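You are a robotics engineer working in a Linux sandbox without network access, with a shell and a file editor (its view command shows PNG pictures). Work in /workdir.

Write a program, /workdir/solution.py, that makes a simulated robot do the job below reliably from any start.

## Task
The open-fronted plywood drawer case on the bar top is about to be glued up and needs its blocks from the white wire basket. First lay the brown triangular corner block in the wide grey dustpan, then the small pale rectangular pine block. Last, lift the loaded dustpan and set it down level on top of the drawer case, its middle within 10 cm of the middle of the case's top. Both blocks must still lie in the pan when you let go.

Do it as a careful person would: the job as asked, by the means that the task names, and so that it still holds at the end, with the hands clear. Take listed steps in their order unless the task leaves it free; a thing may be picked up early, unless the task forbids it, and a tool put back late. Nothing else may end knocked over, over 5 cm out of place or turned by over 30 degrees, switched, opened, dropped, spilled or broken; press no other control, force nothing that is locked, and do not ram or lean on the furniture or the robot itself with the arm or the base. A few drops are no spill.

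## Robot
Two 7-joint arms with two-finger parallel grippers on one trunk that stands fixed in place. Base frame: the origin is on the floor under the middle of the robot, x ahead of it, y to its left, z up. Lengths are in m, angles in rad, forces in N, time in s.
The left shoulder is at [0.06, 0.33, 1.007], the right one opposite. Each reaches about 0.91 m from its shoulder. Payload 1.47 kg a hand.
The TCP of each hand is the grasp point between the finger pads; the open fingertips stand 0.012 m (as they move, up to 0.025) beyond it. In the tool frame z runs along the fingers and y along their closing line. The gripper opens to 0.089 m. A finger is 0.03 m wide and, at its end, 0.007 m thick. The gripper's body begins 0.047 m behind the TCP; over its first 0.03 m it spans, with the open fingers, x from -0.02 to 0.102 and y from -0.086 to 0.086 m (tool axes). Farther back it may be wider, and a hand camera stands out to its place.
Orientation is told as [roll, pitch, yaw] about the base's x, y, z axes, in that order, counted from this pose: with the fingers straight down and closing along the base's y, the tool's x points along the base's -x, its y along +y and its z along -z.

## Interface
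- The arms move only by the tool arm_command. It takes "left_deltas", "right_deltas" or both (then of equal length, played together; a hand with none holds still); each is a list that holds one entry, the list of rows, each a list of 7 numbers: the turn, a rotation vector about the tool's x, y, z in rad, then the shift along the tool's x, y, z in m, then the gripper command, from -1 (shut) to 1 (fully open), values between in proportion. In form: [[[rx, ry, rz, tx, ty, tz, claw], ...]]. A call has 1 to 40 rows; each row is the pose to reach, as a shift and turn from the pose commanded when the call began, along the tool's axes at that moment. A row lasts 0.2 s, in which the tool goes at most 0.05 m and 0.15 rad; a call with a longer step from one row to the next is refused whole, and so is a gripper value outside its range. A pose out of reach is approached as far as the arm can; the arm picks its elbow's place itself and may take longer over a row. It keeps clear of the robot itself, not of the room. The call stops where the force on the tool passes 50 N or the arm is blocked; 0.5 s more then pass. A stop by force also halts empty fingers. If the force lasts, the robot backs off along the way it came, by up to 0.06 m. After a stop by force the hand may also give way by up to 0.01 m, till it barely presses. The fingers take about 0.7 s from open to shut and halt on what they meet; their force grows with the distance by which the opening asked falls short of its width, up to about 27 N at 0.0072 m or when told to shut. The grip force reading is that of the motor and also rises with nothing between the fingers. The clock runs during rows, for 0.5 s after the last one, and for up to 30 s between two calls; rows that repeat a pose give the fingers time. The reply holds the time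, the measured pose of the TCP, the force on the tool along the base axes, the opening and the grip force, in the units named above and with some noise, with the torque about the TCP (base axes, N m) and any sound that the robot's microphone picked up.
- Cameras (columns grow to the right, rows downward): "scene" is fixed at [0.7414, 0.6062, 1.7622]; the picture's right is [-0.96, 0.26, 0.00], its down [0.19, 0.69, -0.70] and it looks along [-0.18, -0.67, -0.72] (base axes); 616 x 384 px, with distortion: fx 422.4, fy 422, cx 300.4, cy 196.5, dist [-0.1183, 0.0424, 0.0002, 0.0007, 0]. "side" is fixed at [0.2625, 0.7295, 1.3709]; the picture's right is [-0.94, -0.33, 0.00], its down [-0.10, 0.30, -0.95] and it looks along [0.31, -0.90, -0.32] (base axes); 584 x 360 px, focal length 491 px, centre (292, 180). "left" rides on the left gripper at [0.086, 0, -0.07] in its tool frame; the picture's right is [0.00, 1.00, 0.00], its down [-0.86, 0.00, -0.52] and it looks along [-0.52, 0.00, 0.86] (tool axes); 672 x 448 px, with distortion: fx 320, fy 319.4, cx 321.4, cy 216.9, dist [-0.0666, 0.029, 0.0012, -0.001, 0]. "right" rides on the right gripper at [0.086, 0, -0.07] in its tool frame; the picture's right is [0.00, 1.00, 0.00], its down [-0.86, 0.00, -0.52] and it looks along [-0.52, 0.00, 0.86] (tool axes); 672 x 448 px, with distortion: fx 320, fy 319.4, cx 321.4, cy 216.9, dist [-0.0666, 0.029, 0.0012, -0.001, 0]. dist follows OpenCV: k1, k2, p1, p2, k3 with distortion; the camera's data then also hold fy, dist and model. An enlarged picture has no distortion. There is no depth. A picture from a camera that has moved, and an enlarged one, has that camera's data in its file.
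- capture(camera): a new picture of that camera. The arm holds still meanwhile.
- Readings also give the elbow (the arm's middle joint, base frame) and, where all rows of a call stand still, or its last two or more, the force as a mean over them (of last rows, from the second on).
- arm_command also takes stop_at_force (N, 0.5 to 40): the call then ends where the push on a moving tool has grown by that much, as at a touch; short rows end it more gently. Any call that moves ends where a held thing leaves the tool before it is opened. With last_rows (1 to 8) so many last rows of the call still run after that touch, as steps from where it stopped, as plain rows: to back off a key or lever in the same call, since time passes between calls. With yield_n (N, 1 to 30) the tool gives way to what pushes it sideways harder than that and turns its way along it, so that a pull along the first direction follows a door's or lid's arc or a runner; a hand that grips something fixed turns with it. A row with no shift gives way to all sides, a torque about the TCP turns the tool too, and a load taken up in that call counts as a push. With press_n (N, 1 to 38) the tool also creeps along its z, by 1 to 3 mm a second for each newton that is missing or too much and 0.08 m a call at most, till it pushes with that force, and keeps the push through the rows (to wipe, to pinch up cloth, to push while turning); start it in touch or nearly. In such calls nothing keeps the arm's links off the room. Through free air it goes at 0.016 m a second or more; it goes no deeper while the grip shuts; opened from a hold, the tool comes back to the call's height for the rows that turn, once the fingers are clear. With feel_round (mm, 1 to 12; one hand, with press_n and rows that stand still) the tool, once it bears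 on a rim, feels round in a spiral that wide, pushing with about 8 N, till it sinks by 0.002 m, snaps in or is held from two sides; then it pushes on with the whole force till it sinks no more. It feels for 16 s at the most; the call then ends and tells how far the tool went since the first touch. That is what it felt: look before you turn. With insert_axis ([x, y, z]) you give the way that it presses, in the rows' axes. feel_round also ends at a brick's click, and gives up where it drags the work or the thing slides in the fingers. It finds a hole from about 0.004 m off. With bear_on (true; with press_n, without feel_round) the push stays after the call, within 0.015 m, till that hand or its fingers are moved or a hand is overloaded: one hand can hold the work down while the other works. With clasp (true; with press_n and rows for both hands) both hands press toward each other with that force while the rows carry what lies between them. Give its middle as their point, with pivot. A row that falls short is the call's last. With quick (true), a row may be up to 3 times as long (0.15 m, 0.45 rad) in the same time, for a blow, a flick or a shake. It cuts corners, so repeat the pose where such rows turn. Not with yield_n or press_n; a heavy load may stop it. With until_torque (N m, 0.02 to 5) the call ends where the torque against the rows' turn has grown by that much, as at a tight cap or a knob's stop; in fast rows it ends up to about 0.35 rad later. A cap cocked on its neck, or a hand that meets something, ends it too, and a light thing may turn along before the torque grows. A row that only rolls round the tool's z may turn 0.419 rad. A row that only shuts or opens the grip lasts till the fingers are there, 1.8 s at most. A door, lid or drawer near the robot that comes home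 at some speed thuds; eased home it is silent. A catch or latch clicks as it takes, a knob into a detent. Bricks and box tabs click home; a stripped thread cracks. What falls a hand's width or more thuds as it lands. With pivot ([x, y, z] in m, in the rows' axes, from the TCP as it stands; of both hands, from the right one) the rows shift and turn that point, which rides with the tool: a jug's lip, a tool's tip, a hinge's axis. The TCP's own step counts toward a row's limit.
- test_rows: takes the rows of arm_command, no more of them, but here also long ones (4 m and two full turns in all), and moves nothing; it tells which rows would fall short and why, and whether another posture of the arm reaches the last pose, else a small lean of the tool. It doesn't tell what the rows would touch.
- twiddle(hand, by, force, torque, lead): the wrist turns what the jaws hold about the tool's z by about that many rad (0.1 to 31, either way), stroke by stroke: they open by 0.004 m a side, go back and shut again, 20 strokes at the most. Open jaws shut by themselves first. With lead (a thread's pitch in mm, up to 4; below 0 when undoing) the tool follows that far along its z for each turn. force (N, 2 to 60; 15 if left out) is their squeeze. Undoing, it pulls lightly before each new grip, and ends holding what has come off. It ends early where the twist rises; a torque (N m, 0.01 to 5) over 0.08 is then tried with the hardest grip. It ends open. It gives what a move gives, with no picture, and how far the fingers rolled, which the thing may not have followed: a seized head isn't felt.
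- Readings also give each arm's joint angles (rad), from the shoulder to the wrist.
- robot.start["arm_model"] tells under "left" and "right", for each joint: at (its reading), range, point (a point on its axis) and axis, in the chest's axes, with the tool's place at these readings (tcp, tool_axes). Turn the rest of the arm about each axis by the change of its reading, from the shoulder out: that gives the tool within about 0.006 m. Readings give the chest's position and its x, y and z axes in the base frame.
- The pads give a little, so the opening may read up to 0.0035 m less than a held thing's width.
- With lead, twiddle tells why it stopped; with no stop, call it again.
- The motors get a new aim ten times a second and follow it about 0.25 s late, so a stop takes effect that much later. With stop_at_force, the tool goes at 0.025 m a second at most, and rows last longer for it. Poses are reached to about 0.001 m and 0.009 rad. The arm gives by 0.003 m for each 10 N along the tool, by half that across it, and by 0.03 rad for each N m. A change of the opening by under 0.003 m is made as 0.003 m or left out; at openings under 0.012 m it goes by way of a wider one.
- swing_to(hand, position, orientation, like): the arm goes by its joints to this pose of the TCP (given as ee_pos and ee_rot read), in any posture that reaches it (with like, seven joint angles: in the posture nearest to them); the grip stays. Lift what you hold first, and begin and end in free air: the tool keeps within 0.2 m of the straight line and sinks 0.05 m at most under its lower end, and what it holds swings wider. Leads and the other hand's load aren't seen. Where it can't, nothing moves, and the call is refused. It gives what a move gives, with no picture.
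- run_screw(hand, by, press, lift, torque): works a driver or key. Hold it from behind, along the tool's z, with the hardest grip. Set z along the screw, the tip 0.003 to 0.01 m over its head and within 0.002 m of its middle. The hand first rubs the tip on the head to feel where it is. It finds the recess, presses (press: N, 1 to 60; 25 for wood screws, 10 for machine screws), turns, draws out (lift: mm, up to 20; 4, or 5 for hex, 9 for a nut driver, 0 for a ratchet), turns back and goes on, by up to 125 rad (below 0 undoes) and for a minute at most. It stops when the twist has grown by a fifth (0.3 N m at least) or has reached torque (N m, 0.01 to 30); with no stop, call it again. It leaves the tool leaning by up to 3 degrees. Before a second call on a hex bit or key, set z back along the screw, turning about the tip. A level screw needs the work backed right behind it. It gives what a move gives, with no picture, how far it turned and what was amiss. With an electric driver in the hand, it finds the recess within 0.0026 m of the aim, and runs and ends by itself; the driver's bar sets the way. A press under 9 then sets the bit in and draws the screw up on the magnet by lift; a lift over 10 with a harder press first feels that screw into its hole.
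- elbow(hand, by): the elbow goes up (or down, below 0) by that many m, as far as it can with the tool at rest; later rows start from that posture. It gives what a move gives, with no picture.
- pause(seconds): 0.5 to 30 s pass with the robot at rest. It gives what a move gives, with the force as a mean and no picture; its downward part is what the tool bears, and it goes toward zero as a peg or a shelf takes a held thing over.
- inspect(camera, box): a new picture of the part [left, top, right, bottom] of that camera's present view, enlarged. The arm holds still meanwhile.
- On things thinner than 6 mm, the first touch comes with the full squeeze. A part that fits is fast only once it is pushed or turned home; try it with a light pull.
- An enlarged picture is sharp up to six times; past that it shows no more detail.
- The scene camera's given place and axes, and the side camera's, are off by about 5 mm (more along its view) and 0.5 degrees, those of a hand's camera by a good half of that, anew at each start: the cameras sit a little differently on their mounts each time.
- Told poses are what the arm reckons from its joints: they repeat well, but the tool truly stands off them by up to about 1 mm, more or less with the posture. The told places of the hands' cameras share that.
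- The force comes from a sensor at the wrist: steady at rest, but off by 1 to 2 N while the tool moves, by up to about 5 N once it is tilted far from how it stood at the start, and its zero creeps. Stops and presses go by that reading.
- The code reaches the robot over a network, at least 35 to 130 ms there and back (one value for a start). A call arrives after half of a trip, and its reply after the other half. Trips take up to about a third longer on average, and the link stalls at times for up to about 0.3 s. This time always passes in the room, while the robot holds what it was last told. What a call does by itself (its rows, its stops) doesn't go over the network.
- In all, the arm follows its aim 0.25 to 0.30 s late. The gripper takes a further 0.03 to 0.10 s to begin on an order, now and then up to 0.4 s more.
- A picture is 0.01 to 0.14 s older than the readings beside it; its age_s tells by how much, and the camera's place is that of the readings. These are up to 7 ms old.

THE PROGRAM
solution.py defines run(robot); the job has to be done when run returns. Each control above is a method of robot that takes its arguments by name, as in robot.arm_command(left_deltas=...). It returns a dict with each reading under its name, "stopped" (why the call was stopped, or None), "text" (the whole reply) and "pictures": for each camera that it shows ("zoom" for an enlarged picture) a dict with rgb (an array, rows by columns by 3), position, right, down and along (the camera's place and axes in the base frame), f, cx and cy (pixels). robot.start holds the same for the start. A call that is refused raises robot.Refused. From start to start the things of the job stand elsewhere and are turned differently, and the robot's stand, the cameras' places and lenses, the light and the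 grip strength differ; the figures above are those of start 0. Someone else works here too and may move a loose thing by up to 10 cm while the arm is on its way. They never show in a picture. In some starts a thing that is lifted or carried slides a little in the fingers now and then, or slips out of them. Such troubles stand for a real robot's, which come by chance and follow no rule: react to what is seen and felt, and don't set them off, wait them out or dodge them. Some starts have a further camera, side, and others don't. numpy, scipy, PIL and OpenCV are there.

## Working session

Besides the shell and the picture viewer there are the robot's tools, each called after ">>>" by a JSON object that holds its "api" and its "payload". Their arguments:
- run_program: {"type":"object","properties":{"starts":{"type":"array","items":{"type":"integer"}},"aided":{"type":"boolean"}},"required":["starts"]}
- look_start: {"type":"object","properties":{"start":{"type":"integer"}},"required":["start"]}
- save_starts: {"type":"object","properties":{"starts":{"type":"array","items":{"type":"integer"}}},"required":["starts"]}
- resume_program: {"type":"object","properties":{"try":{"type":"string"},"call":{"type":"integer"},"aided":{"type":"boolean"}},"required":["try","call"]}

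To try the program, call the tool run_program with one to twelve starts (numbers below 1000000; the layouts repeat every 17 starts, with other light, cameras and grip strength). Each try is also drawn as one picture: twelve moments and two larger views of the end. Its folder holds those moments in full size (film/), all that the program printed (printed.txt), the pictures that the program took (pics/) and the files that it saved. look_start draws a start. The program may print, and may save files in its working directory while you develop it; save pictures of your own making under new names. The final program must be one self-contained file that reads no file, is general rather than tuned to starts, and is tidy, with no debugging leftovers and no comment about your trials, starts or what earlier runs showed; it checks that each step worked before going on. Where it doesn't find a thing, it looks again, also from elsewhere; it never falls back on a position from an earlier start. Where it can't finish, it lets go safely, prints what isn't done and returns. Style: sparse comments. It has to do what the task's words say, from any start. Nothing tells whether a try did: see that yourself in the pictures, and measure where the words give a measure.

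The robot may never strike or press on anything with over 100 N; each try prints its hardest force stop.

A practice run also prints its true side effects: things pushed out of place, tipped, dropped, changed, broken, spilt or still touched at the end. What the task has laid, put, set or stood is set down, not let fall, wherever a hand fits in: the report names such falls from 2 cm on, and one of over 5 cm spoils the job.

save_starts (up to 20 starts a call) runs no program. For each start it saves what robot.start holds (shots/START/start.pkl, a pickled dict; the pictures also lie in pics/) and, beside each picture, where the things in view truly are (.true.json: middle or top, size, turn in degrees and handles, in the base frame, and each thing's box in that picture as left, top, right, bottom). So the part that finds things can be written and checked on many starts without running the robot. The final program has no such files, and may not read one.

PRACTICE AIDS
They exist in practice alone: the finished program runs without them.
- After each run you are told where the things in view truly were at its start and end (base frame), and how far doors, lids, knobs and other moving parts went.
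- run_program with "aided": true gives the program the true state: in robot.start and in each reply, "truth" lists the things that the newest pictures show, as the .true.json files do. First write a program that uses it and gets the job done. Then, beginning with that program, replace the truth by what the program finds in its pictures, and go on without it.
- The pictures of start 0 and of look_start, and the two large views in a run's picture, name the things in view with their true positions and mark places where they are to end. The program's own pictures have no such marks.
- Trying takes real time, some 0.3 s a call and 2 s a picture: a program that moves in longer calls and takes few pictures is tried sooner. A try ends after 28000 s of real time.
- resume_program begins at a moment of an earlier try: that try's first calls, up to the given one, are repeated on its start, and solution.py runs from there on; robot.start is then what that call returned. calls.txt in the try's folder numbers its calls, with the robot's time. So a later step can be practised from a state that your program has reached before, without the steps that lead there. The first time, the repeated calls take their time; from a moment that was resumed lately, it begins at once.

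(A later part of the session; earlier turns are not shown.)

```bash
cd /workdir && cat src/a_geometry.py src/b_sight.py
```

```text
"""Lay the corner block, then the pine block, in the dustpan and set the pan on the drawer case."""
from contextlib import suppress
from dataclasses import dataclass, replace
from functools import cache
from itertools import product

import cv2
import numpy as np
from scipy.spatial import ConvexHull
from scipy.spatial.transform import Rotation

BAR = 0.895             # height of the bar top
CRUISE = 1.17           # TCP height that clears everything on the bar
FULL_OPEN = 0.0887
CASE_HEIGHT = 0.14
SCREW_HEIGHT = 0.025    # screws may stand proud near the ends of the case's top
BASKET_FLOOR, BASKET_RIM, BASKET_TOP = 0.006, 0.154, 0.172
PAN_BACK, PAN_STRIP, PAN_LIP, PAN_SIDE = -0.043, 0.126, 0.1685, 0.12
PAN_FLOOR, PAN_WALL, PAN_TOP = 0.003, 0.047, 0.064
HANDLE_END, HANDLE_RADIUS, HANDLE_AXIS = -0.17, 0.011, 0.047
CORNER, PINE, PAN, BASKET, CASE = "corner block", "pine block", "dustpan", "basket", "drawer case"
BLOCKS = (CORNER, PINE)
UPRIGHT, SHIFTING, FREE = (1, 1, 0, 0, 0, 1), (1, 1, 1, 0, 0, 0), (1, 1, 1, 1, 1, 1)


class Setback(Exception):
    """A step did not go as planned."""


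class Displaced(Setback):
    """A thing is no longer where the plan has it."""


# ---------------------------------------------------------------- geometry

def frame(x=0.0, y=0.0, z=0.0, yaw=0.0):
    """An upright frame, or a stack of them."""
    c, s = np.cos(yaw), np.sin(yaw)
    entries = np.stack(np.broadcast_arrays(c, -s, 0, x, s, c, 0, y, 0, 0, 1, z, 0, 0, 0, 1), -1)
    return entries.reshape(*entries.shape[:-1], 4, 4)


def grid(*axes):
    return np.stack(np.meshgrid(*axes, indexing="ij"), -1).reshape(-1, len(axes))


def tool_pose(position, heading, tilt=0.0, roll=0.0):
    """The hand camera lies toward heading; tilt swings the fingers that way."""
    pose = frame(*position)
    pose[:3, :3] = Rotation.from_euler("ZYX", [heading, -tilt, roll]).as_matrix() * [1, -1, -1]
    return pose


def tool_angles(pose):
    return Rotation.from_matrix(pose[:3, :3] * [1, -1, -1]).as_euler("ZYX") * [1, -1, 1]


def yaw_of(pose):
    return np.arctan2(pose[..., 1, 0], pose[..., 0, 0])


def wrap(angle):
    return (angle + np.pi) % (2 * np.pi) - np.pi


def unit(vectors):
    return vectors / np.linalg.norm(vectors, axis=-1, keepdims=True)


def raised(pose, by):
    return frame(z=by) @ pose


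def at_height(pose, z):
    pose = pose.copy()
    pose[..., 2, 3] = z
    return pose


def nudged(poses, steps):
    """Poses shifted, and turned about their own origins, by steps of six numbers."""
    turns = Rotation.from_rotvec(steps[..., 3:].reshape(-1, 3)).as_matrix().reshape(*steps.shape[:-1], 3, 3)
    result = np.broadcast_to(poses, (*steps.shape[:-1], 4, 4)).copy()
    result[..., :3, :3] = turns @ result[..., :3, :3]
    result[..., :3, 3] += steps[..., :3]
    return result


def moved(pose, points):
    """Points (n x 2 or n x 3) of a frame, or of a stack of frames, in the parent frame."""
    k = points.shape[-1]
    return points @ np.swapaxes(pose[..., :k, :k], -1, -2) + pose[..., None, :k, 3]


def apart(a, b):
    """Distance and angle between two poses."""
    turn = Rotation.from_matrix(a[:3, :3].T @ b[:3, :3]).magnitude()
    return np.linalg.norm(a[:3, 3] - b[:3, 3]), turn


def box(x0, x1, y0, y1):
    return np.array([[x0, y0], [x1, y0], [x1, y1], [x0, y1]], float)


def along_edges(polygon, step):
    ends = zip(polygon, np.roll(polygon, -1, axis=0))
    return np.vstack([np.linspace(a, b, int(np.linalg.norm(b - a) / step) + 1, endpoint=False)
                      for a, b in ends])


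def outside(polygon, points):
    """How far points lie outside a convex, counter-clockwise polygon (below 0: inside)."""
    edges = np.roll(polygon, -1, axis=0) - polygon
    normals = unit(edges[:, ::-1] * [1, -1])
    return (points[..., :2] @ normals.T - (normals * polygon).sum(1)).max(-1)


OUTLINE = {
    CORNER: np.array([[-0.05, -0.05], [0.05, -0.05], [-0.05, 0.05]]),
    PINE: box(-0.0575, 0.0575, -0.0175, 0.0175),
    PAN: box(PAN_BACK, PAN_LIP, -PAN_SIDE, PAN_SIDE),
    BASKET: box(-0.1, 0.1, -0.18, 0.18),
    CASE: box(-0.2, 0.2, -0.13, 0.13),
}
HEIGHT = {CORNER: 0.038, PINE: 0.019, PAN: PAN_WALL, BASKET: BASKET_RIM, CASE: CASE_HEIGHT}
CORNERS = {name: np.array([[*xy, z] for xy in OUTLINE[name] for z in (0, HEIGHT[name])]) for name in OUTLINE}
HANDLE = box(HANDLE_END, PAN_BACK, -HANDLE_RADIUS, HANDLE_RADIUS)
WALLS = {
    PAN: [(box(PAN_BACK, PAN_BACK + 0.012, -PAN_SIDE, PAN_SIDE), PAN_WALL), (HANDLE, PAN_TOP),
          (box(PAN_BACK, PAN_LIP, -PAN_SIDE, 0.003 - PAN_SIDE), PAN_WALL),
          (box(PAN_BACK, PAN_LIP, PAN_SIDE - 0.003, PAN_SIDE), PAN_WALL)],
    BASKET: [(box(-0.104, -0.097, -0.18, 0.18), BASKET_RIM), (box(0.097, 0.104, -0.18, 0.18), BASKET_RIM),
             (box(-0.1, 0.1, -0.197, -0.177), BASKET_TOP), (box(-0.1, 0.1, 0.177, 0.197), BASKET_TOP)],
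}


def resting(name, roll, yaw):
    """The pose in which a thing that is turned like this stands on the origin."""
    pose = np.eye(4)
    pose[:3, :3] = Rotation.from_euler("zx", [yaw, roll], degrees=True).as_matrix()
    corners = moved(pose, CORNERS[name])
    pose[:3, 3] = -np.append(corners[:, :2].mean(0), corners[:, 2].min())
    return pose


# A block lies flat, unless it has tumbled onto a narrow side.
STANCES = {CORNER: [resting(CORNER, 0, 0), resting(CORNER, 90, 0), resting(CORNER, 90, -135)],
           PINE: [resting(PINE, 0, 0), resting(PINE, 90, 0)],
           PAN: [frame()], BASKET: [frame()], CASE: [frame()]}


def stance_of(name, pose):
    return int(np.argmax([stance[2, :3] @ pose[2, :3] for stance in STANCES[name]]))


def footprint(name, pose):
    corners = moved(pose, CORNERS[name])[:, :2]
    return corners[ConvexHull(corners).vertices]


def lean(name, pose):
    return np.arccos(min(max(stance[2, :3] @ pose[2, :3] for stance in STANCES[name]), 1))


def displacement(name, a, b):
    gaps = moved(a, CORNERS[name])[:, None] - moved(b, CORNERS[name])
    return np.linalg.norm(gaps, axis=-1).min(1).max()


def solids(poses, names):
    """The named things as upright prisms: outline and height of the top."""
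    prisms = []
    for name in names:
        pose = poses[name]
        if name in WALLS:
            prisms += [(moved(pose, outline), pose[2, 3] + top) for outline, top in WALLS[name]]
        else:
            prisms.append((footprint(name, pose), moved(pose, CORNERS[name])[:, 2].max()))
    return prisms


def clearance(points, radii, prisms):
    gap = np.full(points.shape[:-1], 1.0)
    for outline, top in prisms:
        gap = np.minimum(gap, np.maximum(outside(outline, points), points[..., 2] - top))
    return (gap - radii).min(-1)


def fingertip(opening):
    """How far the fingertips stand beyond the TCP; they advance on an arc as they shut."""
    return np.sqrt(0.055 ** 2 - (opening / 2 - 0.009) ** 2) - 0.03


@cache
def hand_spheres(opening):
    """Centres (tool frame) and radii of spheres that cover the hand."""
    y, tip = opening / 2, fingertip(opening)
    limbs = [((0, -0.032, -0.069), (0, 0.032, -0.069), 0.024),
             ((0, -0.02, -0.105), (0, 0.02, -0.105), 0.036),
             ((0, -0.013, -0.16), (0, 0.013, -0.16), 0.04),
             ((0, 0, -0.2), (0, 0, -0.25), 0.048),
             ((0.04, 0, -0.125), (0.085, 0, -0.093), 0.009)]
    for s in (-1, 1):
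        limbs += [((-0.049, s * 0.012, -0.088), (-0.049, s * 0.012, -0.116), 0.008),
                  ((0.097, s * 0.006, -0.075), (0.105, s * 0.006, -0.09), 0.008),
                  ((-0.012, s * (y + 0.0035), tip - 0.003), (0.012, s * (y + 0.0035), tip - 0.003), 0.004),
                  ((-0.009, s * (y + 0.007), tip - 0.018), (0.009, s * (y + 0.007), tip - 0.018), 0.007),
                  ((-0.008, s * (y + 0.009), tip - 0.04), (0.008, s * (y + 0.009), tip - 0.04), 0.009),
                  ((0, s * (y + 0.012), tip - 0.05), (0, s * (y + 0.035), tip - 0.083), 0.009)]
    spheres = np.array([[*centre, r] for a, b, r in limbs
                        for centre in np.linspace(a, b, int(np.linalg.norm(np.subtract(a, b)) / (2 * r)) + 2)])
    return spheres[:, :3], spheres[:, 3]


# ---------------------------------------------------------------- sight

def ramp(values, low, high):
    return np.clip((values - low) / (high - low), 0, 1)


def thin_grey(light, warmth):
    grey = ramp(warmth, -0.01, -0.11) * ramp(light, -0.9, -0.6)
    return 6 * cv2.morphologyEx(grey, cv2.MORPH_TOPHAT, np.ones((21, 21)))


# Cues are worked out from log brightness and warmth of colour, both relative to the bar top.
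CUES = {
    "brown": lambda light, warmth: 3 * ramp(warmth, 0.15, 0.42) * ramp(warmth, 0.95, 0.75),
    "pale": lambda light, warmth: 2.5 * ramp(warmth, -0.01, 0.11) * ramp(warmth, 0.6, 0.4),
    "bright": lambda light, warmth: 5 * ramp(light, -0.7, 0.0) * ramp(warmth, -0.1, 0.05),
    "yellow": lambda light, warmth: 6 * ramp(warmth, -0.15, 0.35),
    "grey": lambda light, warmth: 2 * ramp(warmth, 0.05, -0.12) + 3 * ramp(light, 0, -1.2),
    "black": lambda light, warmth: 3 * ramp(light, -0.8, -1.8),
    "wire": thin_grey,
}


class View:
    """An undistorted picture with its camera."""

    def __init__(self, picture):
        f, cx, cy = picture["f"], picture["cx"], picture["cy"]
        lens = np.array([[f, 0, cx], [0, picture.get("fy", f), cy], [0, 0, 1]])
        rgb = cv2.undistort(np.float32(picture["rgb"]), lens, np.array(picture.get("dist", [0.0] * 5)))
        logs = np.log(cv2.GaussianBlur(rgb, (0, 0), 0.7) + 8)
        self.light, self.warmth = logs.mean(2), logs @ np.float32([0.5, 0.5, -1])
        self.f, self.position = f, np.array(picture["position"])
        self.rays = lens @ np.array([picture["right"], picture["down"], picture["along"]])
        self.hidden = np.zeros(rgb.shape[:2], np.uint8)
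        self.maps = {}

    def pixels(self, points):
        """Columns and rows of points; NaN behind the camera."""
        u, v, depth = ((points - self.position) @ self.rays.T).T
        return np.array([u, v]) / np.where(depth > 0.01, depth, np.nan)

    def colours(self, points):
        u, v = self.pixels(points)
        return [read(self.masked(image), u[None], v[None])[0] for image in (self.light, self.warmth)]

    def bar_colour(self):
        light, warmth = self.colours(grid(np.arange(0.45, 1, 0.02), np.arange(-0.8, 0.8, 0.02), [BAR]))
        lit = light > np.nanpercentile(light, 75) - 0.25
        return np.median(light[lit]), np.median(warmth[lit])

    def balance(self, light, warmth):
        self.light -= light
        self.warmth -= warmth

    def hide(self, corners):
        pixels = self.pixels(corners).T
        if np.isfinite(pixels).all():
            cv2.fillConvexPoly(self.hidden, cv2.convexHull(np.ascontiguousarray(pixels, np.int32)), 1)
        self.maps.clear()

    def masked(self, image):
        return np.where(self.hidden, np.float32("nan"), image)

    def cue(self, name, blur):
        if (name, blur) not in self.maps:
            image = CUES[name](self.light, self.warmth)
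            self.maps[name, blur] = self.masked(cv2.GaussianBlur(image, (0, 0), blur) if blur else image)
        return self.maps[name, blur]


def read(image, u, v):
    u, v = (np.float32(np.where(np.isnan(c), -9, c)) for c in (u, v))
    return cv2.remap(image, u, v, cv2.INTER_LINEAR, borderValue=np.nan)


class Edges:
    """Short pieces of edge, each between two faces whose tone in one cue is known."""

    def __init__(self, cue, edges, step, inset=1.0, outset=0.0, doubt=0.3):
        self.cue, self.inset, self.outset, self.doubt = cue, inset, outset, doubt
        pieces = []
        for a, b, left, right in edges:
            stops = np.linspace([*a, 1], [*b, 1], max(round(np.linalg.norm(np.subtract(a, b)) / step), 1) + 1)
            faces = [value for normal, tone in (left, right) for value in (*normal, -np.dot(normal, a), tone)]
            pieces += [[*start, *end, *faces] for start, end in zip(stops, stops[1:])]
        self.starts, self.ends, self.left, self.right = np.split(np.float32(pieces).T, [4, 8, 13])

    def evidence(self, view, poses, reach):
        """For each pose: the length of edge borne out less the length missed, and the length in sight."""
        eye = np.float32(np.linalg.inv(poses) @ [*view.position, 1])
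        tone = (eye @ self.left[:4] >= 0) * self.left[4] - (eye @ self.right[:4] >= 0) * self.right[4]
        camera = np.float32(np.column_stack([view.rays, -view.rays @ view.position]) @ poses).transpose(1, 0, 2)
        a, b = camera @ self.starts, camera @ self.ends
        scale = view.f / np.where(np.minimum(a[2], b[2]) > 0.03, a[2], np.nan)
        a, b = a[:2] / a[2], b[:2] / b[2]
        middle, length = (a + b) / 2, np.hypot(*(b - a)) + 1e-6
        inward = np.array([b[1] - a[1], a[0] - b[0]]) * (np.sign(tone) / length)
        offset = np.maximum(reach * scale, 1.5)
        image = view.cue(self.cue, int(0.4 * reach * view.f / np.median(np.linalg.norm(eye[:, :3], axis=1))))
        contrast = np.tanh(read(image, *(middle + inward * (offset * self.inset)))
                           - read(image, *(middle - inward * (offset + self.outset * scale))))
        weight = abs(tone) * length / scale
        return np.array([np.nansum(weight * (contrast - self.doubt), 1), np.nansum(weight * np.isfinite(contrast), 1)])


def prism_edges(outline, low, high, top=1.0, side=1.0, up=(0, 0, 1), axes=(0, 1, 2)):
    """Edges of a prism with the normals and tones of their faces; those that face up have the tone top."""
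    under, over = (np.column_stack([outline, [z] * len(outline)])[:, axes] for z in (low, high))
    faces = [over, under[::-1]] + [[under[i - 1], under[i], over[i], over[i - 1]] for i in range(len(outline))]
    sides = {}
    for face in faces:
        normal = unit(np.cross(face[1] - face[0], face[2] - face[1]))
        for i in range(len(face)):
            sides[tuple(face[i - 1]), tuple(face[i])] = normal, top if normal @ up > 0.5 else side
    return [(a, b, sides[a, b], sides[b, a]) for a, b in sides if a < b and sides[a, b][1] + sides[b, a][1]]


def flat_edges(outline, z):
    return [((*outline[i - 1], z), (*outline[i], z), ((0, 0, 0), 1.0), ((0, 0, 0), 0.0)) for i in range(len(outline))]


class Looks:
    """How a thing shows in pictures: its edges, the length of them that one good view holds, and its radius."""

    def __init__(self, parts, length, radius, step=None, period=2 * np.pi, stance=np.eye(4)):
        self.parts, self.length, self.radius, self.step, self.period, self.stance = parts, length, radius, step, period, stance

    def evidence(self, views, poses, reach):
        chunks = [sum(part.evidence(view, poses[i:i + 4000], reach) for part in self.parts for view in views)
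                  for i in range(0, len(poses), 4000)]
        return np.hstack(chunks) / self.length

    def refine(self, views, poses, reach, freedom=UPRIGHT, finest=0.0015):
        """The best match near any of the poses."""
        random = np.random.default_rng(0)
        spread = 0.7 * np.multiply(freedom, [1, 1, 1] + [1 / self.radius] * 3)
        for reach in np.geomspace(reach, finest, 10):
            steps = random.normal(size=(len(poses), 60 * sum(freedom), 6)) * spread * reach
            support = self.evidence(views, nudged(poses[:, None], steps).reshape(-1, 4, 4), reach)[0]
            best = np.argsort(-support.reshape(len(poses), -1))[:, :15, None]
            poses = nudged(poses, np.take_along_axis(steps, best, 1).mean(1))
            support, seen = self.evidence(views, poses, max(reach, 2 * finest))
            poses = poses[np.argsort(-support)[:max(round(0.75 * len(poses)), 1)]]
        seen = seen[support.argmax()]
        return Match(poses[0], support.max() / max(seen, 0.6), seen)

    def search(self, views, near, spread, ground):
        """The best match within spread (x, y) of a pose, standing at the heights ground(places)."""
        base = near @ np.linalg.inv(self.stance)
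        spots = grid(*(np.arange(-half, half, self.step) for half in spread),
                     np.arange(-self.period / 2, self.period / 2, self.step / self.radius))
        spots += [*base[:2, 3], yaw_of(base)]
        poses = frame(*spots.T[:2], ground(spots), spots[:, 2]) @ self.stance
        support = self.evidence(views, poses, 0.8 * self.step)[0]
        seeds = []
        for _ in range(16):
            seeds.append(support.argmax())
            dx, dy, turn = (spots - spots[seeds[-1]]).T
            support[(np.hypot(dx, dy) < 1.9 * self.step) & (abs(wrap(turn)) < 0.5)] = -np.inf
        return self.refine(views, poses[seeds], 0.8 * self.step)


@dataclass
class Match:
    pose: np.ndarray
    quality: float      # about 0.5 for a true match and 0 for none
    seen: float         # how much of the thing was in sight, in good views


def block_looks(name, stance):
    shape = OUTLINE[name], 0, HEIGHT[name]
    if name == CORNER:
        return Looks([Edges("brown", prism_edges(*shape), 0.015)], 0.36, 0.05, 0.012, stance=stance)
    # The pine's faint tint spills into its shadow, so only the bright top has sharp edges.
    return Looks([Edges("pale", prism_edges(*shape), 0.015, inset=1.7, outset=0.007),
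                  Edges("bright", prism_edges(*shape, side=0, up=stance[2, :3]), 0.015)], 0.6, 0.05, 0.01, np.pi, stance)


def pan_looks():
    profile = np.array([[0, PAN_BACK], [PAN_WALL, PAN_BACK], [PAN_WALL, 0.006], [PAN_FLOOR, PAN_LIP], [0, PAN_LIP]])
    return Looks([Edges("grey", prism_edges(profile, -PAN_SIDE, PAN_SIDE, side=0.25, axes=(1, 2, 0)), 0.025),
                  Edges("grey", flat_edges(HANDLE, HANDLE_AXIS), 0.02, inset=0.5),
                  Edges("black", flat_edges(box(PAN_STRIP, PAN_LIP, -PAN_SIDE, PAN_SIDE), PAN_FLOOR), 0.03)],
                 1.8, 0.14, 0.025)


def basket_looks():
    wires = [[(x, -0.16), (x, 0.16)] for x in (-0.099, 0.099)] + [[(-0.08, y), (0.08, y)] for y in (-0.179, 0.179)]
    edges = [edge for wire in wires for z in (0.003, BASKET_RIM - 0.003) for edge in flat_edges(wire, z)]
    return Looks([Edges("wire", edges, 0.04, inset=0, outset=0.006, doubt=0.05)], 3.8, 0.18, 0.02, np.pi)


def pad_looks(opening):
    y, tip = opening / 2 + 0.0008, fingertip(opening)
    pads = [prism_edges(box(-0.015, 0.015, low, low + 0.007), tip - 0.037, tip) for low in (y, -y - 0.007)]
    return Looks([Edges("black", pad, 0.004) for pad in pads], 0.2, 0.05)


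def finger_hulls(opening):
    y, tip = opening / 2, fingertip(opening)
    sections = [(0.009, 0.001), (0.014, -0.038), (0.04, -0.075)]
    return [np.array([[x, side * (y + out), tip + z] for thickness, z in sections[i:i + 2]
                      for x in (-0.017, 0.017) for out in (0, thickness)]) for side in (-1, 1) for i in (0, 1)]


LOOKS = {name: [block_looks(name, stance) for stance in STANCES[name]] for name in BLOCKS}
LOOKS[PAN], LOOKS[BASKET] = [pan_looks()], [basket_looks()]
LOOKS[CASE] = [Looks([Edges("yellow", prism_edges(OUTLINE[CASE], 0, CASE_HEIGHT, top=0.3), 0.03)], 1.2, 0.2, 0.03, np.pi)]
```

```bash
cd /workdir && cat src/b_track.py src/c_arm.py
```

```text
# The quality from which a match is believed; things come before those that they may bear.
SURE = {CASE: 0.25, BASKET: 0.45, PAN: 0.3, CORNER: 0.35, PINE: 0.37}
FLOORS = {CASE: CASE_HEIGHT, BASKET: BASKET_FLOOR, PAN: PAN_FLOOR}


def ground_for(name, poses):
    """A function that gives the height at which a thing would stand at given places."""
    holders = [holder for holder in list(FLOORS)[:list(SURE).index(name)] if holder in poses]

    def heights(places):
        z = np.full(len(places), BAR)
        for holder in holders:
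            z[outside(footprint(holder, poses[holder]), places) < 0] = poses[holder][2, 3] + FLOORS[holder]
        return z
    return heights


def find_near(name, views, poses):
    """The best match around a thing's last known pose, in the same stance."""
    known = poses[name]
    looks = LOOKS[name][stance_of(name, known)]
    if lean(name, known) > 0.01:
        return looks.refine(views, known[None], 0.008, FREE)
    stayed = looks.refine(views, known[None], 0.008)
    shifted = looks.search(views, known, (0.11, 0.11), ground_for(name, poses))
    return shifted if shifted.quality > stayed.quality + 0.04 else stayed


def find_anywhere(name, views, poses):
    """The best match on the whole bar; a block may also stand on a narrow side, or lean on something."""
    ground = ground_for(name, poses)
    flat, *tumbled = LOOKS[name]
    best = flat.search(views, frame(x=0.65), (0.4, 0.8), ground)
    if tumbled:
        rivals = [looks.search(views, best.pose, (0.06, 0.06), ground) for looks in tumbled]
        best = max([best] + rivals, key=lambda match: match.quality + 0.04 * (match is best))
        leaning = LOOKS[name][stance_of(name, best.pose)].refine(views, np.array([best.pose] * 4), 0.015, FREE)
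        if leaning.quality > best.quality + 0.08 and lean(name, leaning.pose) > 0.17:
            return leaning
    return best


def find(name, views, poses):
    matches = [find_near(name, views, poses)] if name in poses else []
    if not matches or matches[0].quality < 1.5 * SURE[name]:
        matches.append(find_anywhere(name, views, poses))
    return max(matches, key=lambda match: match.quality)


class Eyes:
    CUBE = grid(*[(-1, 1)] * 3)

    def __init__(self, robot, arms):
        self.robot, self.arms = robot, arms
        self.bar_colours, self.mounts = {}, {}
        self.overviews = []

    def view(self, camera, sought=None):
        """A new picture with the robot and its load blanked out. A camera's first picture also calibrates it."""
        view = View(self.robot.capture(camera=camera)["pictures"][camera])
        for arm in self.arms:
            if arm.name != camera:
                for centre, radius in zip(*arm.spheres()):
                    view.hide(centre + radius * self.CUBE)
        if camera not in self.bar_colours:
            self.bar_colours[camera] = view.bar_colour()
        view.balance(*self.bar_colours[camera])
        for arm in self.arms:
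            if arm.name == camera:
                if camera not in self.mounts:
                    pads = pad_looks(arm.gap).refine([view], arm.pose[None], 0.004, SHIFTING, 0.0003)
                    self.mounts[camera] = (np.linalg.inv(arm.pose) @ pads.pose)[:3, 3] * (pads.quality > 0.1)
                view.position -= arm.pose[:3, :3] @ self.mounts[camera]
                for hull in finger_hulls(arm.gap):
                    view.hide(moved(arm.pose, hull))
            if arm.holding and arm.holding.name != sought:
                corners = moved(arm.load_pose, CORNERS[arm.holding.name])
                view.hide(corners + 0.15 * (corners - corners.mean(0)))
        return view

    def cameras(self, arm):
        return [arm.name] + [other.name for other in self.arms if other is not arm] + ["scene"]

    def survey(self, known):
        """Find everything, looking from further places as long as something is missing."""
        poses, missing = dict(known), list(SURE)
        for spread, strictness in ((0.26, 1), (0.45, 0.85), (0.14, 0.7)):
            self.overviews = []
            for arm, (x, z, tilt) in product(self.arms, ((0.45, 1.41, 1.0), (0.43, 1.36, 0.55))):
                arm.travel(arm.eased(tool_pose((x, arm.side * spread, z), 0, tilt)))
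                arm.set_fingers(FULL_OPEN)
                self.overviews.append(self.view(arm.name))
            for name in list(missing):
                match = find(name, self.overviews, poses)
                if match.quality > strictness * SURE[name]:
                    poses[name] = match.pose
                    missing.remove(name)
            if not missing:
                return poses
        raise Setback(f"the {' and the '.join(missing)} could not be found")

    def track(self, arm, name, poses):
        """Find a thing again. A full view from this hand corrects its pose; other views only tell of a move."""
        views = []
        for camera in self.cameras(arm):
            views.append(self.view(camera))
            match = find_near(name, views, poses)
            stayed = displacement(name, match.pose, poses[name]) < 0.025
            if match.quality > SURE[name]:
                exact = len(views) == 1 and match.seen > 0.7
                return match.pose if exact or not stayed else poses[name]
        if stayed and match.quality > SURE[name] / 2:
            return poses[name]
        raise Setback(f"the {name} is not to be seen at its place")

    def held_pan(self, arm):
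        """The pose of the pan in the hand; slight differences from what is expected are left out as noise."""
        expected = arm.load_pose
        views = [self.view(camera, PAN) for camera in self.cameras(arm)]
        match = LOOKS[PAN][0].refine(views, np.array([expected, raised(expected, -0.03)]), 0.01, FREE)
        if match.quality < SURE[PAN] / 2:
            return expected
        if lean(PAN, match.pose) > 0.12:
            return match.pose
        return at_height(expected, match.pose[2, 3]) if expected[2, 3] - match.pose[2, 3] > 0.015 else expected

    def clutter(self, poses):
        """Places that are not bare bar top, leaving out the pan; and those of them that lie on the bar."""
        xs, ys = np.arange(0.1, 1.05, 0.01), np.arange(-0.9, 0.9, 0.01)
        places = grid(xs, ys, [BAR])
        light, warmth = np.swapaxes([view.colours(places) for view in self.overviews], 0, 1)
        bare = ((light > -0.5) & (warmth > -0.07) & (warmth < 0.5)).sum(0) > np.isfinite(light).sum(0) / 3
        on_bar = np.maximum.accumulate(bare.reshape(len(xs), -1)).ravel()
        taken = ~bare & np.all([outside(moved(poses[PAN], part), places) > 0.03 for part in (OUTLINE[PAN], HANDLE)], 0)
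        return places[taken], places[taken & on_bar]
# ---------------------------------------------------------------- arms

class Arm:
    STRETCH = 0.632     # greatest shoulder-to-wrist distance that is planned with
    TWIST = 2.6         # greatest turn of the hand from the middle of its range

    def __init__(self, robot, name, readings):
        self.robot, self.name, self.readings = robot, name, readings
        model = robot.start["arm_model"][name]
        self.shoulder = np.add(model["point"][0], robot.start["chest position"])
        self.side = np.sign(self.shoulder[1])
        self.winding = -np.sign(np.dot(model["axis"][6], model["tool_axes"][2]))
        self.opening = FULL_OPEN
        self.holding = None
        self.mishaps = []       # tool poses that did not work out

    @property
    def pose(self):
        pose = frame(*self.readings[self.name + "_ee_pos"])
        pose[:3, :3] = Rotation.from_euler("xyz", self.readings[self.name + "_ee_rot"]).as_matrix() * [-1, 1, -1]
        return pose

    @property
    def gap(self):
        return self.readings[self.name + "_finger_gap"]

    @property
    def twist(self):
        return self.winding * self.readings[self.name + "_joint angles"][6]

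    @property
    def load_pose(self):
        return self.pose @ np.linalg.inv(self.holding.pose)

    @property
    def has_pan(self):
        return bool(self.holding) and self.holding.name == PAN

    def bearing(self, point):
        return np.arctan2(point[1] - self.shoulder[1], point[0] - self.shoulder[0])

    def wrist(self, poses):
        """Centre of the wrist and twist of the hand at these tool poses."""
        axis = poses[..., :3, 2]
        knuckle = poses[..., :3, 3] - 0.247 * axis
        outward = knuckle - self.shoulder
        outward = unit(outward - axis * (outward * axis).sum(-1, keepdims=True))
        twist = np.arccos(np.clip((outward * poses[..., :3, 0]).sum(-1), -1, 1))
        return knuckle - 0.076 * outward, twist

    def spheres(self):
        """Centres and radii of spheres that cover the hand and the forearm as they stand."""
        centres, radii = hand_spheres(FULL_OPEN if self.gap > 0.04 else 0.02)
        forearm = np.linspace(self.readings[self.name + "_elbow"], self.wrist(self.pose)[0], 6)
        return np.vstack([moved(self.pose, centres), forearm]), np.append(radii, [0.05] * len(forearm))

    def strain(self, *poses):
        """A cost that grows toward the limits of the arm and is infinite beyond them."""
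        cost = 0.0
        for pose in poses:
            wrist, twist = self.wrist(pose)
            stretch = np.linalg.norm(wrist - self.shoulder, axis=-1)
            radius = np.linalg.norm((wrist - self.shoulder)[..., :2], axis=-1)
            here = 30 * np.maximum(stretch - 0.59, 0) + np.maximum(twist - 1.6, 0) + 0.1 * twist
            for mishap in self.mishaps:
                here = here + 2 * (np.linalg.norm((pose - mishap) * [1, 1, 1, 15], axis=(-2, -1)) < 0.5)
            possible = (stretch < self.STRETCH) & (radius > 0.17) & (twist < self.TWIST)
            cost = np.maximum(cost, np.where(possible, here, np.inf))
        return cost

    def room(self, poses, opening, prisms):
        """Least distance from the hand and wrist at these poses to the prisms."""
        centres, radii = hand_spheres(opening)
        points = np.concatenate([moved(poses, centres), self.wrist(poses)[0][..., None, :]], axis=-2)
        return clearance(points, np.append(radii, 0.06), prisms)

    def eased(self, pose):
        """The pose with the fingers swung outward as far as it takes to reach it; the pan is never swung."""
        bearing = self.bearing(pose[:3, 3])
        axis = np.array([0, 0, 0, np.sin(bearing), -np.cos(bearing), 0])
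        for swing in [0] if self.has_pan else np.arange(0, 1.0, 0.05):
            trial = nudged(pose, swing * axis)
            if np.linalg.norm(self.wrist(trial)[0] - self.shoulder) < self.STRETCH - 0.01:
                break
        return trial

    def coordinates(self, pose, twist=0.0):
        """Position and angles of a pose, with the heading wound as near to this twist of the hand as can be."""
        heading, tilt, roll = tool_angles(pose)
        centre = self.bearing(pose[:3, 3]) + twist
        return np.array([*pose[:3, 3], centre + wrap(heading - centre), tilt, roll])

    def between(self, a, b, count):
        return [tool_pose(v[:3], *v[3:]) for v in np.linspace(a, b, count + 1)]

    def path(self, waypoints, step, turn):
        """Short steps through the waypoints; large turns go through the middle of the hand's range."""
        poses, last = [], self.coordinates(self.pose, self.twist)
        for waypoint in waypoints:
            goal = self.coordinates(waypoint)
            if abs(wrap(goal[3] - last[3])) < 0.3:
                goal[3] = last[3] + wrap(goal[3] - last[3])
            probes = self.between(last, goal, 8)
            need = 8 * np.max([apart(a, b) for a, b in zip(probes, probes[1:])], axis=0) / [step, turn]
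            poses += self.between(last, goal, int(need.max()) + 1)[1:]
            last = goal
        return poses

    def call(self, control, **arguments):
        """Use one of the robot's controls; returns why it stopped, and raises if the load is lost."""
        try:
            reply = getattr(self.robot, control)(**arguments)
        except self.robot.Refused as refusal:
            raise Setback(f"the robot refused a move: {refusal}") from None
        self.readings.update(reply)
        if self.holding and (self.gap < 0.001 or "left the tool" in (reply["stopped"] or "")):
            lost, self.holding = self.holding, None
            raise Setback(f"the {lost.name} slipped out of the fingers")
        return reply["stopped"]

    def send(self, poses, **options):
        origin, rows = np.linalg.inv(self.pose), []
        claw = 2 * self.opening / FULL_OPEN - 1
        for pose in poses:
            delta = origin @ pose
            rows.append([float(v) for v in (*Rotation.from_matrix(delta[:3, :3]).as_rotvec(), *delta[:3, 3], claw)])
        return self.call("arm_command", **{self.name + "_deltas": [rows]}, **options)

    def mishap(self, pose, complaint):
        self.mishaps.append(pose)
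        return Setback(complaint)

    def move(self, *waypoints, step=0.04):
        """Go through free air; raises if the arm is stopped or falls short."""
        step, turn = (min(step, 0.02), 0.06) if self.has_pan else (step, 0.12)
        poses = self.path(waypoints, step, turn)
        chunk = min(40, int(2.8 / turn))
        for i in range(0, len(poses), chunk):
            stopped = self.send(poses[i:i + chunk])
            shift, angle = apart(self.pose, poses[i:i + chunk][-1])
            if stopped or shift > 0.012 or angle > 0.08:
                raise self.mishap(waypoints[-1], f"the {self.name} arm did not arrive ({stopped or 'out of reach'})")

    def feel(self, goal, force):
        """Go slowly toward the goal until something is touched; returns the distance left."""
        poses = self.path([goal], 0.005, 0.05)
        for i in range(0, len(poses), 40):
            if self.send(poses[i:i + 40], stop_at_force=force):
                break
        return apart(self.pose, goal)[0]

    def creep(self, goal):
        """Go slowly where room is short; raises at a touch."""
        if self.feel(goal, 5) > 0.005:
            raise self.mishap(goal, f"the {self.name} hand met something on its way")

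    def wipe(self, shift):
        """Press down lightly and draw the hand along."""
        start = self.pose
        poses = [start] * 10 + self.path([frame(*shift) @ start], 0.004, 0.05)
        self.send(poses, press_n=5, insert_axis=(-start[2, :3]).tolist())

    def set_fingers(self, opening):
        if opening != self.opening:
            self.opening = opening
            self.send([self.pose])

    def grasp(self, grip):
        self.set_fingers(0.0)
        if self.gap < 0.001 or abs(self.gap - grip.width) > 0.005:
            self.set_fingers(grip.opening)
            raise self.mishap(self.pose, f"the fingers did not close well on the {grip.name}")
        self.holding = grip

    def release(self):
        opening, self.holding = self.holding.opening, None
        self.set_fingers(opening)

    def raise_elbow(self):
        """Keep the elbow at its highest, so that the links stay off the things on the bar."""
        axis = unit(self.wrist(self.pose)[0] - self.shoulder)
        elbow = self.readings[self.name + "_elbow"] - self.shoulder
        elbow -= axis * (elbow @ axis)
        sag = np.linalg.norm(elbow) * np.linalg.norm(axis[:2]) - elbow[2]
        if sag > 0.015:
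            self.call("elbow", hand=self.name, by=float(sag))

    def swing(self, goal):
        """Go by the joints into the posture that has the elbow up, or else along a straight line."""
        bearing = self.bearing(self.wrist(goal)[0])
        like = [-self.winding * bearing, 0.3, 0, 1.2, 0, 1.8, self.winding * wrap(tool_angles(goal)[0] - bearing)]
        angles = Rotation.from_matrix(goal[:3, :3] * [-1, 1, -1]).as_euler("xyz")
        with suppress(Setback):
            self.call("swing_to", hand=self.name, position=goal[:3, 3].tolist(), orientation=angles.tolist(),
                      like=list(map(float, like)))
        shift, angle = apart(self.pose, goal)
        if shift > 0.005 or angle > 0.05:
            self.move(goal)

    def travel(self, goal):
        """Rise to cruising height, cross over and come straight down to the goal."""
        start = self.pose
        if np.linalg.norm((goal - start)[:2, 3]) < 0.03 and apart(start, goal)[1] < 0.5:
            return self.move(goal)
        first, last = (pose if pose[2, 3] > CRUISE else self.eased(at_height(pose, max(CRUISE, pose[2, 3] + 0.07)))
                       for pose in (start, goal))
        if first is not start:
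            self.move(first)
        if self.holding:
            self.move(*map(self.eased, self.between(self.coordinates(first, self.twist), self.coordinates(last), 5)[1:]))
        else:
            self.swing(last)
        self.raise_elbow()
        if last is not goal:
            self.move(goal)

    def park(self):
        """Stand aside, with the camera on the middle of the bar."""
        self.travel(tool_pose((0.42, self.side * 0.56, 1.38), -self.side * 0.6, 1.0))
```

```bash
cd /workdir && cat src/d_plan.py
```

```text
# ---------------------------------------------------------------- planning

@dataclass
class Grip:
    name: str
    pose: np.ndarray        # the tool in the frame of the thing
    width: float
    opening: float
    cost: float = 0.0
    side: int = 0           # side of the pan's handle on which the back wall is pinched


@dataclass
class Plan:
    cost: float
    arm: Arm
    grip: Grip
    goal: np.ndarray        # where the thing goes


def cheapest(plans):
    return min((p for p in plans if p and np.isfinite(p.cost)), key=lambda p: p.cost, default=None)


def best_few(costs, count):
    return np.argsort(costs)[:min(np.isfinite(costs).sum(), count)]


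def tight(room, least, ample):
    return np.where(room < least, np.inf, 100 * np.maximum(ample - room, 0))


def yaw_apart(a, b):
    return abs(wrap(yaw_of(a) - yaw_of(b)))


def corners_in(poses, name, holder):
    return moved(np.linalg.inv(poses[holder]) @ poses[name], CORNERS[name])


def within(poses, name, holder):
    return bool(outside(OUTLINE[holder], corners_in(poses, name, holder).mean(0)) < 0)


def load_of(poses):
    return [name for name in BLOCKS if within(poses, name, PAN)]


def with_moved(poses, name, goal):
    """The poses after a thing has gone to the goal; the pan takes its load along."""
    shift = goal @ np.linalg.inv(poses[name])
    return {**poses, **{rider: shift @ poses[rider] for rider in [name] + load_of(poses) * (name == PAN)}}


def lead_in(name, tools):
    """Where the hand waits before it closes in on a thing, and where it goes after letting go."""
    return tools @ frame(z=-0.06) if name == PAN else raised(tools, 0.06)


def hover_height(poses, name):
    return BAR + BASKET_TOP + 0.045 if within(poses, name, BASKET) else moved(poses[name], CORNERS[name])[:, 2].max() + 0.12


@cache
def block_grips(name, stance):
    corners = moved(STANCES[name][stance], CORNERS[name])
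    _, width, height = np.ptp(corners, axis=0)
    if (name, stance) == (CORNER, 0):
        # One pad lies on the long side and the other on the right-angled edge.
        width, direction, places = 0.0707, -np.pi / 4, [(-0.0083, -0.0083)]
    else:
        direction, places = 0, [(x, 0) for x in np.linspace(-0.04, 0.04, 17) if name == PINE or abs(x) < 0.011]
    lowest = max(0.003, height - 0.058)
    grips = []
    for place, flip, tilt, lift, play in product(places, (0, np.pi), np.radians(np.arange(-30, 41, 5)),
                                                 np.arange(lowest, height - 0.015, 0.018)[:2], (0.022, 0.012)):
        z = lift + fingertip(width) * np.cos(tilt) + 0.015 * abs(np.sin(tilt))
        pose = np.linalg.inv(STANCES[name][stance]) @ tool_pose((*place, z), direction + flip, tilt)
        cost = 15 * abs(place[0]) + 2.5 * abs(tilt) + 80 * (lift - lowest) + 100 * (0.022 - play)
        grips.append(Grip(name, pose, width, min(width + play, FULL_OPEN), cost))
    return grips


def grip_costs(arm, poses, name):
    """The grips for a block as it lies, and what each costs this arm."""
    grips = block_grips(name, stance_of(name, poses[name]))
    tools = poses[name] @ np.array([grip.pose for grip in grips])
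    openings = np.array([grip.opening for grip in grips])
    costs = [grip.cost for grip in grips] + arm.strain(tools, at_height(tools, hover_height(poses, name)))
    others = solids(poses, set(poses) - {name})
    floor = [(box(-2, 2, -2, 2), moved(poses[name], CORNERS[name])[:, 2].min())]
    for opening in set(openings):
        these = openings == opening
        costs[these] += 2 * tight(arm.room(tools[these], opening, others), 0.005, 0.015)
        costs[these] += tight(arm.room(tools[these], opening, floor), -0.001, -0.001)
    return grips, costs


def grip_cost(arms, poses, name):
    return min(grip_costs(arm, poses, name)[1].min() for arm in arms)


def spots_in_pan(poses, name, side):
    """Places for a block (pan frame) and their costs; the heavy block goes to the given side."""
    stance = STANCES[name][stance_of(name, poses[name])]
    x, y, yaw = grid(np.arange(0.01, 0.1, 0.01), np.arange(-0.1, 0.101, 0.01), np.radians(np.arange(0, 360, 15))).T
    spots = frame(x, y, PAN_FLOOR, yaw)
    rim = moved(spots, along_edges(footprint(name, stance), 0.01))
    fits = outside(box(-0.012, 0.115, 0.016 - PAN_SIDE, PAN_SIDE - 0.016), rim).max(1) < 0
    costs = 8 * x
    if name == CORNER:
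        fits &= (side * rim[..., 1]).min(1) > -0.02
        costs += 10 * abs(side * y - 0.055)
    for other in set(load_of(poses)) - {name}:
        fits &= outside(footprint(other, np.linalg.inv(poses[PAN]) @ poses[other]), rim).min(1) > 0.012
    return spots[fits] @ stance, costs[fits]


def plan_lay(arm, poses, grip, spots):
    """The best place in the pan for a block that is held with this grip."""
    goals, costs = poses[PAN] @ spots[0], spots[1]
    tools = goals @ grip.pose
    costs = costs + arm.strain(tools, raised(tools, 0.075))
    best = best_few(costs, 400)
    if not len(best):
        return None
    others = solids(poses, set(poses) - {grip.name})
    costs = costs[best] + tight(arm.room(tools[best], grip.opening, others), 0.005, 0.014)
    return cheapest([Plan(costs.min(), arm, grip, goals[best[costs.argmin()]])])


def plan_load(arms, poses, name, side):
    """The best arm, grip and place for bringing a block into the pan."""
    spots = spots_in_pan(poses, name, side)
    plans = []
    for arm in arms:
        grips, costs = grip_costs(arm, poses, name)
        for i in best_few(costs, 30):
            plan = plan_lay(arm, poses, grips[i], spots)
            plans.append(plan and replace(plan, cost=plan.cost + costs[i]))
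    return cheapest(plans)


def plan_drag(arms, poses, name):
    """Draw a block that no grip fits, with the shut fingers on its top, to where one does."""
    pose, others = poses[name], solids(poses, set(poses) - {name})
    corners = moved(pose, CORNERS[name])
    rim = np.insert(along_edges(footprint(name, pose), 0.005), 2, corners[:, 2].min() + 0.005, axis=1)
    leanings = np.radians(grid(np.arange(0, 360, 15), (-15, 0, 15), np.arange(-30, 31, 6)))
    tools = np.array([tool_pose((*corners[:, :2].mean(0), corners[:, 2].max()), *leaning) for leaning in leanings])
    # The lowest edge of the fingertips goes over the block's centre, or the block would tip.
    tools = tools @ frame(*(np.sign(tools[:, 2, :2].round(3)) * [0.015, 0.007]).T, -fingertip(0))
    plans = []
    for length, angle in grid([0.025, 0.04, 0.06], np.radians(np.arange(0, 360, 30))):
        way = frame(*np.outer([np.cos(angle), np.sin(angle)], length * np.linspace(0, 1, 5)))
        gaps = clearance(moved(way, rim), 0, others)
        # The block lags behind the fingertips and may go only three quarters of the way.
        cost = 20 * length + max(grip_cost(arms, with_moved(poses, name, shift @ pose), name) for shift in way[3:])
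        for arm in arms if np.isfinite(cost) and gaps.min() > min(gaps[0], 0.005) - 0.001 else []:
            ends = np.array([tools, way[-1] @ tools])
            costs = (cost + 4 * abs(leanings[:, 1:]).sum(1) + 2 * tight(arm.room(ends, 0.0, others).min(0), 0.004, 0.012)
                     + arm.strain(*ends, at_height(tools, hover_height(poses, name))))
            grip = Grip(name, np.linalg.inv(pose) @ tools[costs.argmin()], 0.0, 0.0)
            plans.append(Plan(costs.min(), arm, grip, way[-1] @ pose))
    return cheapest(plans)


def pan_grips():
    """A plain pinch lets the pan swing down, so every grip here braces it by its shape."""
    # The fingertips bear on the back wall and the palm on the handle.
    grips = [Grip(PAN, tool_pose((PAN_BACK - 0.025, 0, 0.04), 0, np.pi / 4), 2 * HANDLE_RADIUS, 0.04)]
    # The pads lie flat on the back wall, leaning in under the handle.
    for side, tilt in product((-1, 1), np.radians(np.arange(10, 41, 5))):
        z = 0.007 + fingertip(0) * np.cos(tilt) + 0.015 * np.sin(tilt)
        y = HANDLE_RADIUS + 0.021 / np.cos(tilt) + (z + HANDLE_RADIUS - HANDLE_AXIS) * np.tan(tilt)
        pose = tool_pose((PAN_BACK + 0.0015, side * y, z), -side * np.pi / 2, tilt)
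        grips.append(Grip(PAN, pose, 0.003, 0.028, 1.0, side))
    return grips


def pan_rim(step):
    return np.vstack([along_edges(OUTLINE[PAN], step), along_edges(HANDLE, step)])


def carry_height(poses, goal):
    """Height for the pan's underside that clears whatever lies on its way, even if it sags in the fingers."""
    start = poses[PAN]
    yaws = yaw_of(start) + np.linspace(0, wrap(yaw_of(goal) - yaw_of(start)), 12)
    swept = moved(frame(*np.linspace(start[:3, 3], goal[:3, 3], 12).T, yaws), pan_rim(0.02))
    height = max(start[2, 3], goal[2, 3]) + 0.07
    for name, top in ((CASE, CASE_HEIGHT + SCREW_HEIGHT), (BASKET, BASKET_TOP)):
        if outside(moved(poses[name], OUTLINE[name]), swept).min() < 0.025:
            height = max(height, BAR + top + 0.05)
    return height


def plan_set_down(arm, poses, grip, goals, costs):
    """The best of the goals for the pan when it is held with this grip."""
    tool, ends = poses[PAN] @ grip.pose, goals @ grip.pose
    costs = (costs + tight(arm.room(ends, grip.opening, solids(poses, [BASKET, CASE])), 0.004, 0.004)
             + arm.strain(ends, raised(ends, 0.075), lead_in(PAN, ends)) + 0.3 * yaw_apart(ends, tool))
    for i in best_few(costs, 5):
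        height = carry_height(poses, goals[i]) + grip.pose[2, 3]
        way = arm.between(*(arm.coordinates(at_height(pose, height)) for pose in (tool, ends[i])), 6)
        if np.isfinite(arm.strain(*way)):
            return Plan(costs[i], arm, grip, goals[i])
    return None


def plan_carry(arms, poses, goals, goal_costs):
    """The best arm, grip and goal for carrying the pan."""
    load = load_of(poses)
    heavy_side = np.sign(corners_in(poses, CORNER, PAN)[:, 1].mean()) if CORNER in load else 0
    plans = []
    for arm, grip in product(arms, pan_grips()):
        tool = poses[PAN] @ grip.pose
        tools = np.array([tool, lead_in(PAN, tool)])
        room = min(arm.room(tools, grip.opening, solids(poses, [BASKET, CASE])).min() - 0.008,
                   arm.room(tool, grip.opening, solids(poses, load)) + 0.01)
        cost = grip.cost + tight(room, 0.002, 0.015) + arm.strain(*tools)
        if np.isfinite(cost) and grip.side * heavy_side >= 0:
            plans.append(plan_set_down(arm, poses, grip, goals, goal_costs + cost))
    return cheapest(plans)


def spots_on_case(case):
    """Places for the pan on the case, near the middle and clear of the screws, and their costs."""
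    x, y, yaw = grid(np.linspace(-0.03, 0.03, 5), np.linspace(-0.04, 0.04, 9), np.radians(np.arange(0, 360, 10))).T
    spots = frame(x, y, CASE_HEIGHT, yaw) @ frame(x=-0.04)
    body = moved(spots, OUTLINE[PAN])
    off_middle = np.linalg.norm([spots[:, :2, 3], body.mean(1)], axis=-1).max(0)
    fits = (off_middle < 0.062) & (abs(body[..., 0]).max(1) < 0.16)
    return case @ spots[fits], (30 * np.hypot(x, y) + abs(np.sin(2 * yaw)))[fits]


def plan_rest(arms, poses, blocks):
    """The side of the pan for the heavy block with which loading and delivery go best; None if they don't."""
    goals = spots_on_case(poses[CASE])
    blocks = [name for name in blocks if np.isfinite(grip_cost(arms, poses, name))]
    totals = {}
    for side in (-1, 1) if CORNER in blocks else (0,):
        cost, future = 0.0, dict(poses)
        for name in blocks:
            plan = plan_load(arms, future, name, side)
            if not plan:
                break
            cost, future[name] = cost + plan.cost, plan.goal
        else:
            if delivery := plan_carry(arms, future, *goals):
                totals[side] = cost + delivery.cost
    return min(totals, key=totals.get, default=None)


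def plan_shift(arms, poses, blocks, not_bare, clutter):
    """Move the pan to a bare spot on the bar from which the rest of the job is in reach."""
    pan = poses[PAN]
    x, y, turn = grid(np.arange(0.3, 0.75, 0.02), np.arange(-0.4, 0.401, 0.02), np.radians(np.arange(-120, 121, 15))).T
    spots = frame(x, pan[1, 3] + y, BAR, yaw_of(pan) + turn)
    body = moved(spots, OUTLINE[PAN]).mean(1)
    targets = [poses[name][:2, 3] for name in blocks] or [poses[CASE][:2, 3]]
    shoulder = min((arm.shoulder[:2] for arm in arms), key=lambda s: max(np.linalg.norm(t - s) for t in targets))
    costs = (np.linalg.norm(spots[:, :2, 3] - pan[:2, 3], axis=1) + 0.1 * abs(turn)
             + 4 * np.maximum(np.linalg.norm(body - shoulder, axis=1) - 0.62, 0))
    rim = moved(spots, pan_rim(0.03))
    for name in set(poses) - {PAN, *load_of(poses)}:
        costs[outside(footprint(name, poses[name]), rim).min(1) < (0.05 if name == BASKET else 0.03)] = np.inf
    tried = []
    for spot in spots[best_few(costs, len(costs))]:
        if (any(np.all(np.less(apart(spot, other), (0.05, 0.3))) for other in tried)
                or (outside(moved(spot, OUTLINE[PAN]), not_bare) < 0.01).any()
                or (outside(moved(spot, HANDLE), clutter) < 0.03).any()):
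            continue
        plan = plan_carry(arms, poses, spot[None], 0.0)
        if plan and plan_rest(arms, with_moved(poses, PAN, spot), blocks) is not None:
            return plan
        tried.append(spot)
        if len(tried) == 40:
            break
    return None
```

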